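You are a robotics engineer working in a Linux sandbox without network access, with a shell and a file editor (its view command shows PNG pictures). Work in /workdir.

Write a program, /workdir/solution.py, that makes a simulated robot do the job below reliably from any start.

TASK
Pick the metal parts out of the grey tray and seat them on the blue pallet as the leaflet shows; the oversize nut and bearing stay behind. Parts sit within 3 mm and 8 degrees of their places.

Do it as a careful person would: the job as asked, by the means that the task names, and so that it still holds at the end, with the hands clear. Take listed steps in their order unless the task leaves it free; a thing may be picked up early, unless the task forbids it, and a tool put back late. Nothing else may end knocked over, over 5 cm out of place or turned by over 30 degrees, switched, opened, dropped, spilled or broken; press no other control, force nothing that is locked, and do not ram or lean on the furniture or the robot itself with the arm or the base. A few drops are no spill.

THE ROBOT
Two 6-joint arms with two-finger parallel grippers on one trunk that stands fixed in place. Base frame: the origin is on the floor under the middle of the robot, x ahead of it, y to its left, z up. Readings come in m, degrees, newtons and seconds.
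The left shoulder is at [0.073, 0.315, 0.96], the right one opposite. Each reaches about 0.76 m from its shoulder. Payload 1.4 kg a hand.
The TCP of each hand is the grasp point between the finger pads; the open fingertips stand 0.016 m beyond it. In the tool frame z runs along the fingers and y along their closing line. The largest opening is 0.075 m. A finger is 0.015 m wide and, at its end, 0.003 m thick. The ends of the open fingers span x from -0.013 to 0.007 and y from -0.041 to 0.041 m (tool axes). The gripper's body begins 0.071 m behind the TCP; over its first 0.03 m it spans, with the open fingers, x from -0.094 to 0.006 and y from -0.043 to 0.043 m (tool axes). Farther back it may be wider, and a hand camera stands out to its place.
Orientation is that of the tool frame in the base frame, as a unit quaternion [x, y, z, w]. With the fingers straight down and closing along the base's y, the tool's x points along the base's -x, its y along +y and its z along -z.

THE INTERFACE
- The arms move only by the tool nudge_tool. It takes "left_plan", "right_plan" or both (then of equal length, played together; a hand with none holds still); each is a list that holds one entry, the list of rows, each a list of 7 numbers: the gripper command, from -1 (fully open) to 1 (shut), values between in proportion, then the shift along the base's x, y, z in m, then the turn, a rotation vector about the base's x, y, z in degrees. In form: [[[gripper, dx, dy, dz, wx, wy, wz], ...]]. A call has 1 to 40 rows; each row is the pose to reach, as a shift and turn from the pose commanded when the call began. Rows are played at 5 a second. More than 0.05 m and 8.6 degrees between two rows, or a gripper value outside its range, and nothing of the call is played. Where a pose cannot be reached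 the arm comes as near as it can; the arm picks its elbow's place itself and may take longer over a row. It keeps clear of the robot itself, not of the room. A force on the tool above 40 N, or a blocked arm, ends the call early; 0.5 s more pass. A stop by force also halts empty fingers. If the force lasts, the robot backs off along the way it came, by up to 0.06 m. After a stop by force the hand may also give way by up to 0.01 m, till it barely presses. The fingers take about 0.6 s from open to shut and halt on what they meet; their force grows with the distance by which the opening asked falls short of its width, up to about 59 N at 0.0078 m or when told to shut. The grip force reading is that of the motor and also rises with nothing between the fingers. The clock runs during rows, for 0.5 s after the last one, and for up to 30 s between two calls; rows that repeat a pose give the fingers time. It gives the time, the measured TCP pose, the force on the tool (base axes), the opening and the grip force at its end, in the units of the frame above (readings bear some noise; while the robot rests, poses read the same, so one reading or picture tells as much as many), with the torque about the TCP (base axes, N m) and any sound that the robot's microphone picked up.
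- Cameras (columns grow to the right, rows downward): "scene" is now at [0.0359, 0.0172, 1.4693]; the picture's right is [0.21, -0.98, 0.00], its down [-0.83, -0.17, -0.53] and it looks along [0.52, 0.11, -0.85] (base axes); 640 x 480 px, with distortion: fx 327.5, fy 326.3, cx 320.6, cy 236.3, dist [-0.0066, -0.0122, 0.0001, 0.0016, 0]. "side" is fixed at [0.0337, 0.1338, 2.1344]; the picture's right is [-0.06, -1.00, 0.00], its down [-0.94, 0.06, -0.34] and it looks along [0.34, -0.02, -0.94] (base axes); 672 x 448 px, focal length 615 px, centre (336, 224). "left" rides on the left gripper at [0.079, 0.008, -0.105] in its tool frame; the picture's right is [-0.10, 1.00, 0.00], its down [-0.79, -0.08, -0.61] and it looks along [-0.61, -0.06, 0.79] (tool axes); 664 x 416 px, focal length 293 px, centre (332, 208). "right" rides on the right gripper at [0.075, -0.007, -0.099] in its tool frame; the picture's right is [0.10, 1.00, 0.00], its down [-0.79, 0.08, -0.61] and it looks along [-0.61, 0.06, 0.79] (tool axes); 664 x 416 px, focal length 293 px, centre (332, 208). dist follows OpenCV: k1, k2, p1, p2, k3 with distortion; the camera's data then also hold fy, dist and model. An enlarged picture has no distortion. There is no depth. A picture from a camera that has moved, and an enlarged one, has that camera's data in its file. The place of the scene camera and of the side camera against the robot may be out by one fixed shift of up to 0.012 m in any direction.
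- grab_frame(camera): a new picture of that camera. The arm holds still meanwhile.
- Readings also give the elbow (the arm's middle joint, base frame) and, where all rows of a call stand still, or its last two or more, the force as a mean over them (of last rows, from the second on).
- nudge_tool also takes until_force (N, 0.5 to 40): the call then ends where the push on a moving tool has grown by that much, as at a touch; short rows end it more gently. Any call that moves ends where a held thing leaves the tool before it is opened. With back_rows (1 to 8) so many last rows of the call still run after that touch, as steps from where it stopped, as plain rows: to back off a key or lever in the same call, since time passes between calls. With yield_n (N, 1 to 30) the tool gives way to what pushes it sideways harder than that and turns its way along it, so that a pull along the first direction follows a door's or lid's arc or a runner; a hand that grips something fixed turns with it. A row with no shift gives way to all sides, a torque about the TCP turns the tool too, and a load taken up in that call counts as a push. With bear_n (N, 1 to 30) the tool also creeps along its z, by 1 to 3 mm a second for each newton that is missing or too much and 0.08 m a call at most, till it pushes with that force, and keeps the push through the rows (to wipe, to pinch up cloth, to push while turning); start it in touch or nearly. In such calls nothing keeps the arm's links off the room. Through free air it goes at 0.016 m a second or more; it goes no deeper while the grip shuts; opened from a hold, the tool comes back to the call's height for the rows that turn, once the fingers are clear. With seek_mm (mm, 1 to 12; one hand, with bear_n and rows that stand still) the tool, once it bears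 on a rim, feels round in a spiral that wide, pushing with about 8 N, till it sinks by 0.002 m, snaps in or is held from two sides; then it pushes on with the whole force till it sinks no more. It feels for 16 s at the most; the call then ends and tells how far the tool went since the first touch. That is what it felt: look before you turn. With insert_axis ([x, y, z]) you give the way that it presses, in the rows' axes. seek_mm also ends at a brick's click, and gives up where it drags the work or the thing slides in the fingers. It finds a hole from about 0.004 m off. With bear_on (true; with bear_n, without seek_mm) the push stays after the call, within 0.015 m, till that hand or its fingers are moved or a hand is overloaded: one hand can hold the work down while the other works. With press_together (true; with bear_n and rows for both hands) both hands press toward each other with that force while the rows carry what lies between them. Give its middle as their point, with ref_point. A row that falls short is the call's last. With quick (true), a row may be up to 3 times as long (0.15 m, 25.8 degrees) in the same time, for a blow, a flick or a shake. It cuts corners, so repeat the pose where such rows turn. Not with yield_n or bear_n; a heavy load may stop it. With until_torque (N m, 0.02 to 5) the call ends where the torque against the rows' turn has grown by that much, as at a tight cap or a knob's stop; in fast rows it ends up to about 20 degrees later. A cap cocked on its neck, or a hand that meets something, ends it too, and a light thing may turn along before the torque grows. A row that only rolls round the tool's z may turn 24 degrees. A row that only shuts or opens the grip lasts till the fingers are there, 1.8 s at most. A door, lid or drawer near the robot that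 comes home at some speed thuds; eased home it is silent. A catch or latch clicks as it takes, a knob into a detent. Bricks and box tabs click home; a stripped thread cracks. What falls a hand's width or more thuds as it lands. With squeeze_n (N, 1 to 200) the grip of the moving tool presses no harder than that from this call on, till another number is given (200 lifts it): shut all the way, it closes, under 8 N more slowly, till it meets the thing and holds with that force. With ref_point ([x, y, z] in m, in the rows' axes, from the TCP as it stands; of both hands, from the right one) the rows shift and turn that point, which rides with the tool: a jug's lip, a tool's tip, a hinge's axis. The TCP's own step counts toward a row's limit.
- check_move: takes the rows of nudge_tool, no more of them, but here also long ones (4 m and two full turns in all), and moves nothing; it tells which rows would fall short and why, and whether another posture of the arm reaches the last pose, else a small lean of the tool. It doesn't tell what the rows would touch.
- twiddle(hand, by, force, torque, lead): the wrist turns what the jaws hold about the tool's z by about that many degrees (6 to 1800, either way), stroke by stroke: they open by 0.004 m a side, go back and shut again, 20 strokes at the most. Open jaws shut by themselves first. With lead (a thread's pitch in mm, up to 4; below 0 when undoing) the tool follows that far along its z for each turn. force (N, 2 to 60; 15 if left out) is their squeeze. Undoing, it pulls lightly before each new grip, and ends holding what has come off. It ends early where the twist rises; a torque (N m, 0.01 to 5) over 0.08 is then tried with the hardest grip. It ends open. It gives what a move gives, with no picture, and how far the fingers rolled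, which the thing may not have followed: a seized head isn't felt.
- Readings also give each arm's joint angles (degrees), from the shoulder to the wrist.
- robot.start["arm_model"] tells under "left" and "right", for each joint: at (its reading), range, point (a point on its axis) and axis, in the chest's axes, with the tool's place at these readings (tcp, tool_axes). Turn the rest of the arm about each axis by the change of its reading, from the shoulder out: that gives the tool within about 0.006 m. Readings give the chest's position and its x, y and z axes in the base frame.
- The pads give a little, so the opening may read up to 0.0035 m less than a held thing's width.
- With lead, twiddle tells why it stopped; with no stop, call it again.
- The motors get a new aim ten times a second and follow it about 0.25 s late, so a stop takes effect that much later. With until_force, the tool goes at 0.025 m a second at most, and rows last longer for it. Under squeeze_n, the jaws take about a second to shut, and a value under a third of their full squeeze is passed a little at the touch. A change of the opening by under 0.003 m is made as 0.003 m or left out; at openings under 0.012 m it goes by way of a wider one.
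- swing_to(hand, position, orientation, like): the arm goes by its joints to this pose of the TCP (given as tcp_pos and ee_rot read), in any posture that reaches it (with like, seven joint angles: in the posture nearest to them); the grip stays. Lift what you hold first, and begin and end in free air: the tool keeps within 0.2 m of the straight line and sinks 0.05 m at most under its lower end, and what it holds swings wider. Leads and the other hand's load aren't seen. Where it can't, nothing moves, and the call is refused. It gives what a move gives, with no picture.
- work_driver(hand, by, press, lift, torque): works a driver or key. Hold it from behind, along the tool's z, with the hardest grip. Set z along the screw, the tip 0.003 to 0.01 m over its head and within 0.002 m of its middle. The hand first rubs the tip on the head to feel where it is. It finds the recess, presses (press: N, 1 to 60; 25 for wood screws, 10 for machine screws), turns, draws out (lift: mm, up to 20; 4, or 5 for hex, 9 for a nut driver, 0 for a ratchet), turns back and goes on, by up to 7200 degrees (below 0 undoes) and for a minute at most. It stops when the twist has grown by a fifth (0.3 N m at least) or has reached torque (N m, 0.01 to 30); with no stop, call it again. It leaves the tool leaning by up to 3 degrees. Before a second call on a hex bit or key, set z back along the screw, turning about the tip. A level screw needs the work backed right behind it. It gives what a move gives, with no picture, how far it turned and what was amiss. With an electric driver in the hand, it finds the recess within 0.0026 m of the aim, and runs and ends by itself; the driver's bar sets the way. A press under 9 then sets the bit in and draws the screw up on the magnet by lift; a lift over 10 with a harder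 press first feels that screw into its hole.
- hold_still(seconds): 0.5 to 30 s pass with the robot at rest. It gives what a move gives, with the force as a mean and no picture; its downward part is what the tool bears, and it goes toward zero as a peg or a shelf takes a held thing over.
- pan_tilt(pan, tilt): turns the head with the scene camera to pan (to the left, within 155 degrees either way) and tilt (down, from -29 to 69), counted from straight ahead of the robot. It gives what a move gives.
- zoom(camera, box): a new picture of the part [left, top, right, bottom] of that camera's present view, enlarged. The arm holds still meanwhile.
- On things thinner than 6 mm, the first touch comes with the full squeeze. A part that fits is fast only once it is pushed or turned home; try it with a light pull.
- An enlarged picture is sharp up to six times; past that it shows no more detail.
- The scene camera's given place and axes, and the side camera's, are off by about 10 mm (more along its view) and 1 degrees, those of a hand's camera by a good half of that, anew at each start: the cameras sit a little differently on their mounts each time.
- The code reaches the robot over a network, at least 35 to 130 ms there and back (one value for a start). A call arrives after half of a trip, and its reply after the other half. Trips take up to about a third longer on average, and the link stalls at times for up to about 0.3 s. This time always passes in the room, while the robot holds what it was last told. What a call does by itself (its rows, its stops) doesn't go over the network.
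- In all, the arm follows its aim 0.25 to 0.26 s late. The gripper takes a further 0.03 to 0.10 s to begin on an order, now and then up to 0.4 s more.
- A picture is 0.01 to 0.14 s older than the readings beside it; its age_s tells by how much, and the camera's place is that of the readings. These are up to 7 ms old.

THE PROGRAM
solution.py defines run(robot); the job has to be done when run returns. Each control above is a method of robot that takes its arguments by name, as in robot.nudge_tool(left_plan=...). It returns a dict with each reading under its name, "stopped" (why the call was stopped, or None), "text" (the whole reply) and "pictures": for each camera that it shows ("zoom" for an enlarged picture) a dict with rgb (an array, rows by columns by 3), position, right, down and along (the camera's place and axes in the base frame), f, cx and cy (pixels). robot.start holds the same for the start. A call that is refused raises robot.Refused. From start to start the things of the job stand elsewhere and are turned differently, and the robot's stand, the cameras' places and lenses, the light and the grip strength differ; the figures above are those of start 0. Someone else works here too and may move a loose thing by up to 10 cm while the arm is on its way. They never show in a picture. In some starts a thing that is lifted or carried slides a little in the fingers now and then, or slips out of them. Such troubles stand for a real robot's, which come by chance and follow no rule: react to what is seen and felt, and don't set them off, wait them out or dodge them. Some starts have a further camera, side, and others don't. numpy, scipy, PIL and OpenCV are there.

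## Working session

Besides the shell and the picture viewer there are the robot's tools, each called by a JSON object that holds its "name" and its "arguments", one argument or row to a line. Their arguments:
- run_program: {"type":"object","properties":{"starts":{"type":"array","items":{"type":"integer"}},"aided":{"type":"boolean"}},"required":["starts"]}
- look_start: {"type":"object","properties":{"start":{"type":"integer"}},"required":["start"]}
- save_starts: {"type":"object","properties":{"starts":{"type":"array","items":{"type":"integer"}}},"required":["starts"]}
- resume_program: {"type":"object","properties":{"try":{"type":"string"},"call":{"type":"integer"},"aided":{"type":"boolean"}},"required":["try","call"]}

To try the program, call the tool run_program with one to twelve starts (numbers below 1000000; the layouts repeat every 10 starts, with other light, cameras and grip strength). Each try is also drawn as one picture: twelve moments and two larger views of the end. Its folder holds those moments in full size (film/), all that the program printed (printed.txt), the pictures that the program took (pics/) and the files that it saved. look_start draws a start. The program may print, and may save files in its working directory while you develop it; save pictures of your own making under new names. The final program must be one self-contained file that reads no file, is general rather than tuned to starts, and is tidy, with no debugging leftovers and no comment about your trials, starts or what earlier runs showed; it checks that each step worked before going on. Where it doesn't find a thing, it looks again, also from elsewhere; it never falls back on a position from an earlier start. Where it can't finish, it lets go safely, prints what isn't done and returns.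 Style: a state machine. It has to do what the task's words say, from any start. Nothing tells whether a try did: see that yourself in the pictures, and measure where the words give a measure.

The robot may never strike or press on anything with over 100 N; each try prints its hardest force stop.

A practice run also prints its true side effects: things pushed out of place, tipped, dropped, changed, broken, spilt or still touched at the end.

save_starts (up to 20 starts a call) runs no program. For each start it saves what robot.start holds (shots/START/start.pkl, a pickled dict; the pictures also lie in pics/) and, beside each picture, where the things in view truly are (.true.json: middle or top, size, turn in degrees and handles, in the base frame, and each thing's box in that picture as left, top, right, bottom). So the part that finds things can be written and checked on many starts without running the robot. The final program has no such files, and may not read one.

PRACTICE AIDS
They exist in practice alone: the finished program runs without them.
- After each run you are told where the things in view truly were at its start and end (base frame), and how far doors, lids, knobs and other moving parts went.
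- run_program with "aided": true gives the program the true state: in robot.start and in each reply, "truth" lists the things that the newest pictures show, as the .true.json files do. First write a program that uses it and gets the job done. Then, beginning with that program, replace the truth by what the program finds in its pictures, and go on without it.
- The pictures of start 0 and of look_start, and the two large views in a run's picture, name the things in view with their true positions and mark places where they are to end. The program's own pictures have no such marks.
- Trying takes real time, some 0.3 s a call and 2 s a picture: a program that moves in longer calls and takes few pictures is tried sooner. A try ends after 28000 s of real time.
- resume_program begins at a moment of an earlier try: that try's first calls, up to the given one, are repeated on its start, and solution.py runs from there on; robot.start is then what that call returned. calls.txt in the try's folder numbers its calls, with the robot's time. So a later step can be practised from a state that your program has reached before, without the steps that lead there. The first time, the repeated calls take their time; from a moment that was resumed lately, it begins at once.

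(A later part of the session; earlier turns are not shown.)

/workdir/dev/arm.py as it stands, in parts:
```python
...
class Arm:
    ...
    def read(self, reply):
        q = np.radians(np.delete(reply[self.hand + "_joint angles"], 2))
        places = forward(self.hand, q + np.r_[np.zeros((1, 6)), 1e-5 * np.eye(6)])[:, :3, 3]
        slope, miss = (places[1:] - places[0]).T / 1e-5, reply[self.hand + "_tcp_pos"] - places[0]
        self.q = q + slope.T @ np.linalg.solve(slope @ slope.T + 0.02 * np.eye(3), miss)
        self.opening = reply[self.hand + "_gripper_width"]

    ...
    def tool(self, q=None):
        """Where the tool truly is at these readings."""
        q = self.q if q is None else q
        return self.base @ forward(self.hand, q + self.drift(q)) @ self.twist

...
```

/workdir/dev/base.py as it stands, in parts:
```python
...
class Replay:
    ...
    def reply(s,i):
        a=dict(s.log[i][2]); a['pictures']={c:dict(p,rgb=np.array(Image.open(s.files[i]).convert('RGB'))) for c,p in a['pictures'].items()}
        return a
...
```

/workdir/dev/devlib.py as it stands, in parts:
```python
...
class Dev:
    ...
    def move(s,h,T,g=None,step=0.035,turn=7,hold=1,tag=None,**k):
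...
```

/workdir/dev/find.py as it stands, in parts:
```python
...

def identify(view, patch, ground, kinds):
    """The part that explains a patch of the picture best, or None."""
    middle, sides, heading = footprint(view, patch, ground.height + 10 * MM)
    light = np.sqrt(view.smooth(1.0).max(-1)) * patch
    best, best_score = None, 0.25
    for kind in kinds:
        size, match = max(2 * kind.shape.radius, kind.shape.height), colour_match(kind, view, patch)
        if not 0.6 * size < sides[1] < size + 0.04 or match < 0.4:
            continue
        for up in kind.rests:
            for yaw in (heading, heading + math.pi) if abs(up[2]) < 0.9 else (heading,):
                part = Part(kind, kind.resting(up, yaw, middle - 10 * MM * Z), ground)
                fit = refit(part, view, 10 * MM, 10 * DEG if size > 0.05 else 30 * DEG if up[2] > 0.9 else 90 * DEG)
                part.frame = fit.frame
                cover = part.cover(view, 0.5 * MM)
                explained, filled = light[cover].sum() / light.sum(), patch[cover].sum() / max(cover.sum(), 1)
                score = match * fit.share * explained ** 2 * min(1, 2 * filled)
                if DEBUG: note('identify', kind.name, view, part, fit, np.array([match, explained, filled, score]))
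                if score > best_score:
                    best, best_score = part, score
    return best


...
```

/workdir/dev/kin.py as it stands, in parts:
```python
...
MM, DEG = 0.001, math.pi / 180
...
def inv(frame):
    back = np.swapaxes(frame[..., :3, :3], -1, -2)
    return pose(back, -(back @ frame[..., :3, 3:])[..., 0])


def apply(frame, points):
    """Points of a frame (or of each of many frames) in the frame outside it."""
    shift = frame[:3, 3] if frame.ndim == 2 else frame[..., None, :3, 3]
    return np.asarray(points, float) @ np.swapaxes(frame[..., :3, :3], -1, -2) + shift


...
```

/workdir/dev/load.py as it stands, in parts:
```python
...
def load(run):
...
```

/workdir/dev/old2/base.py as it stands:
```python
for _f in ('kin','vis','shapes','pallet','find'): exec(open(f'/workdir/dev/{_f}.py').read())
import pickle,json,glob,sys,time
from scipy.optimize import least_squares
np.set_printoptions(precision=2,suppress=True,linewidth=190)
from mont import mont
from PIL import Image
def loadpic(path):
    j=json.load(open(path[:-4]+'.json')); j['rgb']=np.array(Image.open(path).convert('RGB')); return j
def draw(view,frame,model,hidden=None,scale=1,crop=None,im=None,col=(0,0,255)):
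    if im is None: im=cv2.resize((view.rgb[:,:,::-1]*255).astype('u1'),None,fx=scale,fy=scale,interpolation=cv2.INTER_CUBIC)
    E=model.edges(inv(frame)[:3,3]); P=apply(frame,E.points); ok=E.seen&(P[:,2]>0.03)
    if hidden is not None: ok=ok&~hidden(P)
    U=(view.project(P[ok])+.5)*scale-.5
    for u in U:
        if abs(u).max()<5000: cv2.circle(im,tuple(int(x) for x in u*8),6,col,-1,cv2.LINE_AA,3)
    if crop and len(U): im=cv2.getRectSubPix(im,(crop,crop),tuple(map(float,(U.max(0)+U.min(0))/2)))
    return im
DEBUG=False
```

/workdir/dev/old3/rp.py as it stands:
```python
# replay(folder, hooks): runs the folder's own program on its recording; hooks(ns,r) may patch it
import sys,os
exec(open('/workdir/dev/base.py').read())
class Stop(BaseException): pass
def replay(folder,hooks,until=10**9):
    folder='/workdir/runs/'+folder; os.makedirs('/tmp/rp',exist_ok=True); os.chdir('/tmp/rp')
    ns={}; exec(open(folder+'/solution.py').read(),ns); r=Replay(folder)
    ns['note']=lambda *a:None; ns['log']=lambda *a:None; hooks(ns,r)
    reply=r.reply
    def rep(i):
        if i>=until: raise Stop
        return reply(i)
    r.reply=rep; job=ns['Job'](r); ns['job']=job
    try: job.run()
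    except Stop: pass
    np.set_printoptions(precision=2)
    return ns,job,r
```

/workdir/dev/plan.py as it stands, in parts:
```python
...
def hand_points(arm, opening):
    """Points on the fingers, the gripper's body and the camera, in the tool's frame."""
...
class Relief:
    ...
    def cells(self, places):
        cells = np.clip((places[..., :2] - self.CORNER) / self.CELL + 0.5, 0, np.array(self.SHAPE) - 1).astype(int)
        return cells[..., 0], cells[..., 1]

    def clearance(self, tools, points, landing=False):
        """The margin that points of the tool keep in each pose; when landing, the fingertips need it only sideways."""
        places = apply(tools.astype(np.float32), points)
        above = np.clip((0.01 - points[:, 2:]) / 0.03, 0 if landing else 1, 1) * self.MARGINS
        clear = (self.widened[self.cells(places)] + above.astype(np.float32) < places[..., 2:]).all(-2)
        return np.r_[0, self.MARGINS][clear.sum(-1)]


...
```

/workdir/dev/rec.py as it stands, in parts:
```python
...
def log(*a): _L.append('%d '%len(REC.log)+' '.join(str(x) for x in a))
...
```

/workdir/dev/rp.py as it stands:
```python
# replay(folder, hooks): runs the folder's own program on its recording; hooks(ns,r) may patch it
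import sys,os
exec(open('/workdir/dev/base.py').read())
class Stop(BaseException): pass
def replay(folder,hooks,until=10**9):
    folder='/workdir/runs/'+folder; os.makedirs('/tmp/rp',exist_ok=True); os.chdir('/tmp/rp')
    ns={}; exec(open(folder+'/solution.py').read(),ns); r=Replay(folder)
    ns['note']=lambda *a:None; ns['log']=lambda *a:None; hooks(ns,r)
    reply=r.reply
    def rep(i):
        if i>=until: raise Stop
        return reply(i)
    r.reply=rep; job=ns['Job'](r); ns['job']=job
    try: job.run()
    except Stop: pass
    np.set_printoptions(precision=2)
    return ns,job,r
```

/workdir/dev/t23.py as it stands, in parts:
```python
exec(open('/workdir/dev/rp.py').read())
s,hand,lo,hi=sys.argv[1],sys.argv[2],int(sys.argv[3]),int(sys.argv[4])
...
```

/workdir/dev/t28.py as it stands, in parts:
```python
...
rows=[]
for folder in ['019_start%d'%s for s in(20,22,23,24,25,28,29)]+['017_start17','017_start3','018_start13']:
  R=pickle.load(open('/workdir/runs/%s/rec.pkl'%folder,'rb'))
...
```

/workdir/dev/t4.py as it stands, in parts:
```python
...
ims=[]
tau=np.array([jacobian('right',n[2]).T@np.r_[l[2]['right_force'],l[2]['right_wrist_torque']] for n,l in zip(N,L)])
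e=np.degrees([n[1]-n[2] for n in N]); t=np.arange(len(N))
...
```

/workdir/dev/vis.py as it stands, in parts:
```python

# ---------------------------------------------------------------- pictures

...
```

View /tmp/m.png

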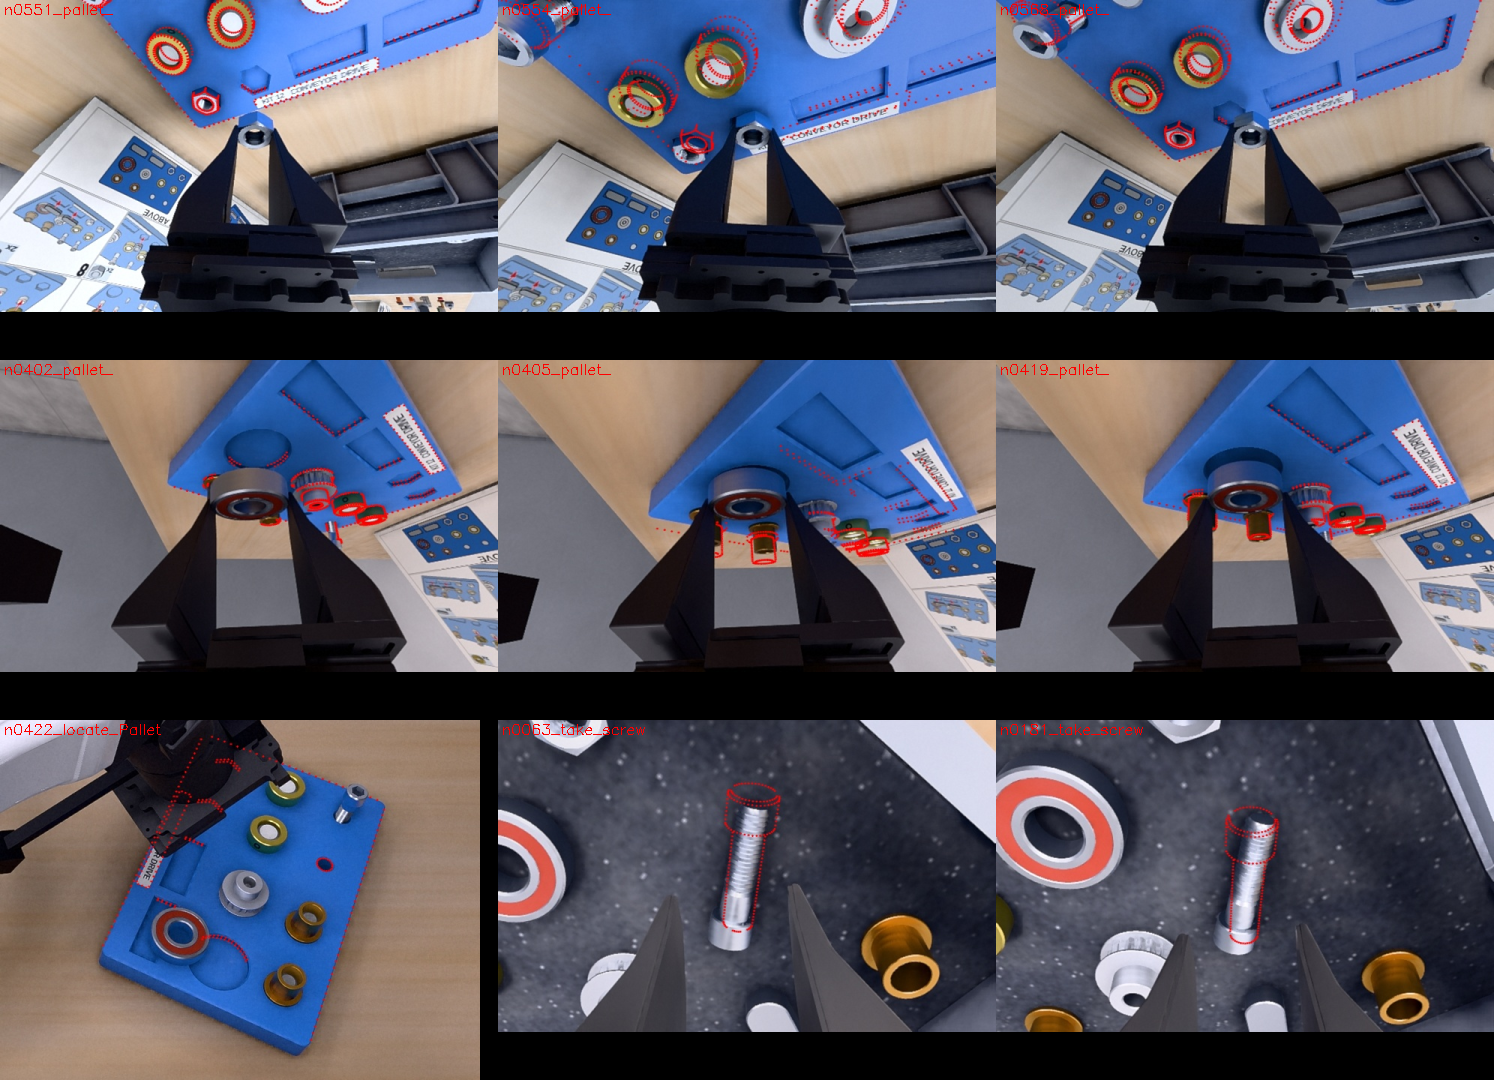

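```bash
cd /workdir/dev; export OMP_NUM_THREADS=1; cat > t29.py <<'E'
exec(open('/workdir/dev/rp.py').read())
def hooks(ns,r):
    A=ns['Arm']; old=A.follow
    def follow(self,path):
        if r.i==360:
            job=ns['job']; pts=np.vstack([hand_points(self,self.opening),apply(inv(job.move.grip.frame),job.held.kind.shape.hull[::2])])
            T=self.tool(np.array(path)); rel=job.planner.relief; print('rim',job.scene.tray.frame[2,3])
            for q,t,c in zip(path,T,rel.clearance(T,pts)): 
                W=apply(t,pts); g=W[:,2]-rel.widened[rel.cells(W)][:,1]; print((q/DEG).round(),(t[:3,3]*1e3).round(),c*1e3,'gap %.0f'%(g.min()*1e3),pts[g.argmin()]*1e3)
            print(r.log[360][2]['right_force'])
        return old(self,path)
    A.follow=follow
replay('019_start22',hooks,361)
E
python t29.py
```

```text
rim 0.8621880743812389
[ 36.  74.  23.  59. 108.  30.] [556.  24. 838.] 6.0 gap 9 [-3.2 12.7 25. ]
[ 36.  71.  26.  59. 108.  30.] [553.  23. 847.] 10.0 gap 18 [-3.2 12.7 25. ]
[ 36.  68.  30.  58. 108.  30.] [549.  20. 861.] 14.0 gap 32 [-3.2 12.7 25. ]
[ 36.  63.  35.  58. 108.  30.] [541.  15. 879.] 24.0 gap 50 [-3.2 12.7 25. ]
[ 36.  57.  41.  57. 108.  30.] [531.   8. 899.] 14.0 gap 70 [-3.2 12.7 25. ]
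[ 33.  52.  48.  55. 106.  25.] [533. -22. 907.] 24.0 gap 25 [-6.8 -8.5 27.2]
[ 28.  48.  56.  52. 101.  18.] [537. -64. 910.] 24.0 gap 27 [-3.2 12.7 25. ]
[23. 43. 64. 49. 97. 11.] [ 537. -107.  912.] 24.0 gap 123 [-36.9  52.  -65. ]
[18. 38. 72. 46. 92.  3.] [ 531. -150.  913.] 44.0 gap 122 [-6.8 -8.5 27.2]
[13. 33. 81. 43. 88. -5.] [ 520. -190.  913.] 44.0 gap 122 [-8.7  3.  28.4]
[  8.  28.  89.  40.  83. -12.] [ 505. -227.  912.] 44.0 gap 121 [-8.7  3.  28.4]
[  3.  23.  96.  37.  79. -19.] [ 487. -258.  910.] 44.0 gap 102 [-3.2 12.7 25. ]
[ -1.  19. 104.  35.  75. -26.] [ 468. -284.  908.] 44.0 gap 117 [-6.8 -8.5 27.2]
[ -5.  15. 110.  32.  72. -31.] [ 452. -302.  902.] 44.0 gap 113 [14.7  8.5 13.7]
[ -5.  18. 112.  27.  72. -31.] [ 453. -302.  878.] 44.0 gap 88 [-6.8 -8.5 27.2]
[ -5.  19. 115.  23.  72. -31.] [ 453. -302.  860.] 44.0 gap 70 [-6.8 -8.5 27.2]
[ -5.  21. 116.  20.  72. -31.] [ 452. -302.  849.] 44.0 gap 59 [14.7  8.5 13.7]
[ -5.  21. 116.  19.  72. -31.] [ 452. -302.  845.] 24.0 gap 55 [14.7  8.5 13.7]
[0.1, 0.6, 1.9]
```

```bash
cd /workdir/dev; export OMP_NUM_THREADS=1; cat > judge.py <<'E'
import pickle,sys,glob,numpy as np
SEATS=[('screw',-96,54,.7755),('screw',-40,54,.7755),('bush',30,54,.7775),('bush',92,54,.7775),('collar',-96,0,.772),('collar',-40,0,.772),('pulley',26,0,.778),('ball bearing',92,2,.767),('steel nut',-98,-54,.7665),('steel nut',-46,-54,.7665),('key',18,-54,.767),('key',88,-54,.767)]
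for f in sorted(glob.glob('/workdir/runs/%s/rec.pkl'%sys.argv[1])):
    R=pickle.load(open(f,'rb')); T=[l[2]['truth'] for l in R['log'] if l[2].get('truth') and l[0]=='grab_frame' and l[1]['camera']=='scene']
    if not T: continue
    first,last=T[0],T[-1]; P=[t for t in last if 'pallet' in t['name']]
    if not P: print(f,'no pallet'); continue
    P=P[0]; a=np.radians(P['yaw']+90+180); best=None
    for a in np.radians(P['yaw']+np.array([0,90,180,270])):
        Rm=np.array([[np.cos(a),-np.sin(a)],[np.sin(a),np.cos(a)]]); out=[]
        for n,x,y,z in SEATS:
            p=np.r_[P['centre'][:2]+Rm@[x/1e3,y/1e3],z]; c=[t for t in last if n in t['name']]
            t=min(c,key=lambda t:np.linalg.norm(t['centre']-p)) if c else None
            out.append((n,np.linalg.norm(t['centre']-p)*1e3 if t else 999,t['tilt'] if t else 0,(t['centre'][2]-z)*1e3 if t else 0))
        s=sum(min(o[1],30) for o in out)
        if best is None or s<best[0]: best=(s,out)
    bad=['%s %.0fmm z%+.0f t%d'%(o[0],o[1],o[3],o[2]) for o in best[1] if o[1]>2.6 or min(o[2],180-o[2] if o[0] in('collar','ball bearing','steel nut','key') else 999)>5]
    moved=['%s moved %.0f'%(t['name'],np.linalg.norm(np.subtract(t['centre'],u['centre']))*1e3) for t in first for u in last if t['name']==u['name'] and any(w in t['name'] for w in('pallet','tray','oversize','leaflet')) and np.linalg.norm(np.subtract(t['centre'],u['centre']))>.003]
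    print(f.split('/')[-2],'calls',len(R['log']),'OK' if not bad else 'BAD',bad,moved,open(f[:-7]+'printed.txt').read().strip().replace('\n',' ')[-130:])
E
python judge.py '01[5-9]_*'
cat > t30.py <<'E'
exec(open('/workdir/dev/rp.py').read())
S=[]
for s in (20,22,23,24,25,28,29):
    def hooks(ns,r):
        def note(what,name,view,model,fit,*more):
            if name=='screw' and (what=='take' or what=='identify' and more[0][3]>.2):
                tr=[t for t in r.log[r.i-1][2].get('truth',[]) if 'screw' in t['name']]
                S.append(dict(s=s,n=r.i,what=what,pic=r.reply(r.i-1)['pictures'],cam=view.frame.copy(),rgb=view.rgb,focal=view.focal,centre=view.centre,frame=fit.frame,share=fit.share,more=more,ground=model.ground.name,
                   hid=None if what!='take' else (ns['job'].move.arm.tool(),ns['job'].move.arm.opening,ns['job'].move.arm.mount)))
                del S[-1]['pic']; S[-1]['rgb']=(view.rgb*255+.5).astype('u1')
        ns['note']=note
    replay('019_start%d'%s,hooks,135)
pickle.dump(S,open('/tmp/screws.pkl','wb'))
for d in S:
    if d['what']=='identify': print(d['s'],d['n'],d['ground'],d['frame'][:3,2].round(1),round(d['share'],2),d['more'][0])
E
python t30.py
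```

```text
015_start0 calls 201 BAD ['screw 121mm z-27 t86', 'screw 172mm z-27 t86', 'bush 63mm z-0 t0', 'collar 300mm z+39 t0', 'collar 310mm z+39 t0', 'pulley 474mm z+39 t0', 'ball bearing 553mm z+44 t0', 'steel nut 456mm z+45 t0', 'steel nut 472mm z+45 t0', 'key 342mm z+43 t0', 'key 393mm z+43 t0'] [] LIMIT real 282 cpu 62
016_start0 calls 566 BAD ['screw 33mm z-2 t86'] [] Not seated: screw, screw real 744 cpu 81
016_start3 calls 608 OK [] [] Not seated: screw, screw real 754 cpu 83
019_start20 calls 489 OK [] [] All twelve parts are seated. real 789 cpu 64
019_start21 calls 23 BAD ['screw 206mm z+37 t86', 'screw 216mm z+37 t86', 'bush 320mm z+39 t0', 'bush 356mm z+39 t0', 'collar 281mm z+39 t0', 'collar 273mm z+39 t0', 'pulley 437mm z+39 t0', 'ball bearing 513mm z+44 t0', 'steel nut 447mm z+45 t0', 'steel nut 448mm z+45 t0', 'key 327mm z+43 t0', 'key 370mm z+43 t0'] [] Not seated: screw, screw, bush, bush, collar, collar, pulley, bearing, nut, nut, key, key real 23 cpu 3
019_start22 calls 733 BAD ['screw 56mm z-0 t0', 'bush 62mm z-0 t0', 'steel nut 445mm z+45 t0', 'steel nut 394mm z+45 t0', 'key 68mm z+0 t0'] ['kit pallet moved 15'] Not seated: screw, bush, nut, nut, key real 1304 cpu 184
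019_start23 calls 821 BAD ['screw 56mm z-0 t0', 'bush 62mm z-0 t0', 'collar 423mm z+49 t90', 'collar 371mm z+49 t90', 'pulley 452mm z+39 t0', 'ball bearing 415mm z+44 t0', 'steel nut 539mm z+45 t0', 'steel nut 488mm z+45 t0'] [] Not seated: screw, bush, collar, collar, pulley, bearing, nut, nut real 1631 cpu 176
019_start24 calls 700 BAD ['ball bearing 165mm z-20 t0', 'steel nut 52mm z-0 t0'] [] Not seated: bearing, nut real 1137 cpu 98
019_start25 calls 777 BAD ['key 70mm z+0 t0'] [] Not seated: key, key real 1364 cpu 102
019_start26 calls 23 BAD ['screw 234mm z+37 t86', 'screw 247mm z+37 t86', 'bush 353mm z+39 t0', 'bush 389mm z+39 t0', 'collar 309mm z+39 t0', 'collar 305mm z+39 t0', 'pulley 468mm z+39 t0', 'ball bearing 543mm z+44 t0', 'steel nut 475mm z+45 t0', 'steel nut 479mm z+45 t0', 'key 353mm z+43 t0', 'key 396mm z+43 t0'] [] Not seated: screw, screw, bush, bush, collar, collar, pulley, bearing, nut, nut, key, key real 24 cpu 3
019_start27 calls 23 BAD ['screw 234mm z+37 t86', 'screw 224mm z+37 t86', 'bush 305mm z+39 t0', 'bush 324mm z+39 t0', 'collar 307mm z+39 t0', 'collar 284mm z+39 t0', 'pulley 429mm z+39 t0', 'ball bearing 489mm z+44 t0', 'steel nut 471mm z+45 t0', 'steel nut 459mm z+45 t0', 'key 327mm z+43 t0', 'key 357mm z+43 t0'] [] Not seated: screw, screw, bush, bush, collar, collar, pulley, bearing, nut, nut, key, key real 21 cpu 3
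019_start28 calls 425 BAD ['screw 57mm z-0 t0', 'ball bearing 36mm z+5 t0', 'steel nut 474mm z+45 t0', 'steel nut 448mm z+45 t0', 'key 310mm z+43 t0', 'key 265mm z+43 t0'] [] Not seated: screw, bearing, nut, nut, key, key real 672 cpu 75
019_start29 calls 575 BAD ['screw 56mm z-0 t0'] [] Not seated: screw real 898 cpu 79
20 20 tray [-0.9 -0.4  0.1] 0.49 [1.   0.64 0.65 0.2 ]
20 20 tray [0.9 0.4 0.1] 0.4 [1.   0.71 0.69 0.2 ]
20 21 tray [ 0.9 -0.3  0.1] 0.51 [1.   0.82 0.68 0.35]
20 21 tray [-0.9  0.4  0.1] 0.55 [1.   0.79 0.65 0.34]
20 21 tray [ 0.6 -0.8  0.1] 0.66 [1.   0.99 0.5  0.65]
20 21 tray [-0.7  0.7  0.1] 0.56 [1.   0.91 0.45 0.42]
20 21 tray [-0.5 -0.8  0.1] 0.79 [1.   0.71 0.44 0.35]
20 21 tray [0.4 0.9 0.1] 0.83 [1.   1.   0.54 0.83]
22 20 tray [1.  0.3 0.1] 0.41 [1.   0.71 0.71 0.21]
22 21 tray [ 0.9 -0.4  0.1] 0.41 [1.   0.86 0.77 0.3 ]
22 21 tray [-0.9  0.4  0.1] 0.47 [1.   0.8  0.73 0.3 ]
22 21 tray [ 0.5 -0.9  0.1] 0.85 [1.   1.   0.6  0.85]
22 21 tray [-0.6  0.8  0.1] 0.74 [1.   0.98 0.57 0.71]
22 21 tray [-0.6 -0.8  0.1] 0.8 [1.   0.8  0.5  0.52]
22 21 tray [0.5 0.8 0.1] 0.87 [1.   1.   0.6  0.87]
23 21 tray [-1.  -0.2  0.1] 0.49 [1.   0.69 0.71 0.24]
23 21 tray [ 0.8 -0.6  0.1] 0.38 [1.   0.83 0.74 0.26]
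23 21 tray [-0.9  0.4  0.1] 0.44 [1.   0.7  0.66 0.21]
23 22 tray [ 0.5 -0.9  0.1] 0.67 [1.   1.   0.53 0.67]
23 22 tray [-0.6  0.8  0.1] 0.69 [1.   0.97 0.5  0.64]
23 22 tray [-0.6 -0.8  0.1] 0.71 [1.   0.84 0.47 0.46]
23 22 tray [0.5 0.8 0.1] 0.8 [1.   1.   0.55 0.79]
24 20 tray [-1.  -0.2  0.1] 0.49 [1.   0.64 0.68 0.2 ]
24 20 tray [1.  0.2 0.1] 0.41 [1.   0.7  0.72 0.2 ]
24 21 tray [ 0.9 -0.5  0.1] 0.43 [1.   0.85 0.75 0.32]
24 21 tray [-0.7 -0.7  0.1] 0.81 [1.   0.79 0.49 0.49]
24 21 tray [0.6 0.8 0.1] 0.87 [1.   1.   0.59 0.87]
24 21 tray [ 0.4 -0.9  0.1] 0.78 [1.   1.   0.55 0.78]
24 21 tray [-0.6  0.8  0.1] 0.69 [1.   1.   0.55 0.68]
25 21 tray [-0.9 -0.3  0.1] 0.48 [1.   0.65 0.73 0.2 ]
25 23 tray [ 0.8 -0.5  0.1] 0.44 [1.   0.85 0.82 0.32]
25 23 tray [-0.9  0.4  0.1] 0.45 [1.   0.79 0.76 0.28]
25 27 tray [-0.6 -0.8  0.1] 0.72 [1.   0.81 0.52 0.48]
25 27 tray [0.5 0.8 0.1] 0.8 [1.   0.97 0.6  0.75]
25 28 tray [ 0.5 -0.9  0.1] 0.69 [1.   1.   0.56 0.69]
25 28 tray [-0.7  0.7  0.1] 0.63 [1.   1.   0.57 0.62]
28 23 tray [ 0.9 -0.4  0.1] 0.48 [1.   0.77 0.71 0.28]
28 23 tray [-0.8  0.5  0.1] 0.5 [1.   0.75 0.68 0.28]
28 25 tray [-0.6 -0.8  0.1] 0.64 [1.   0.75 0.45 0.32]
28 25 tray [0.5 0.8 0.1] 0.7 [1.   0.94 0.54 0.62]
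28 26 tray [ 0.6 -0.8  0.1] 0.58 [1.   1.   0.57 0.58]
28 26 tray [-0.7  0.7  0.1] 0.6 [1.   1.   0.56 0.59]
29 21 tray [1.  0.3 0.1] 0.43 [1.   0.7  0.75 0.21]
29 22 tray [ 0.9 -0.4  0.1] 0.49 [1.   0.79 0.76 0.3 ]
29 22 tray [-0.9  0.5  0.1] 0.53 [1.   0.76 0.74 0.31]
29 23 tray [ 0.5 -0.9  0.1] 0.64 [1.   1.   0.61 0.64]
29 23 tray [-0.6  0.8  0.1] 0.64 [1.   0.99 0.59 0.63]
29 24 tray [-0.7 -0.7  0.1] 0.79 [1.   0.83 0.54 0.54]
29 24 tray [0.6 0.8 0.1] 0.85 [1.   1.   0.63 0.85]
```

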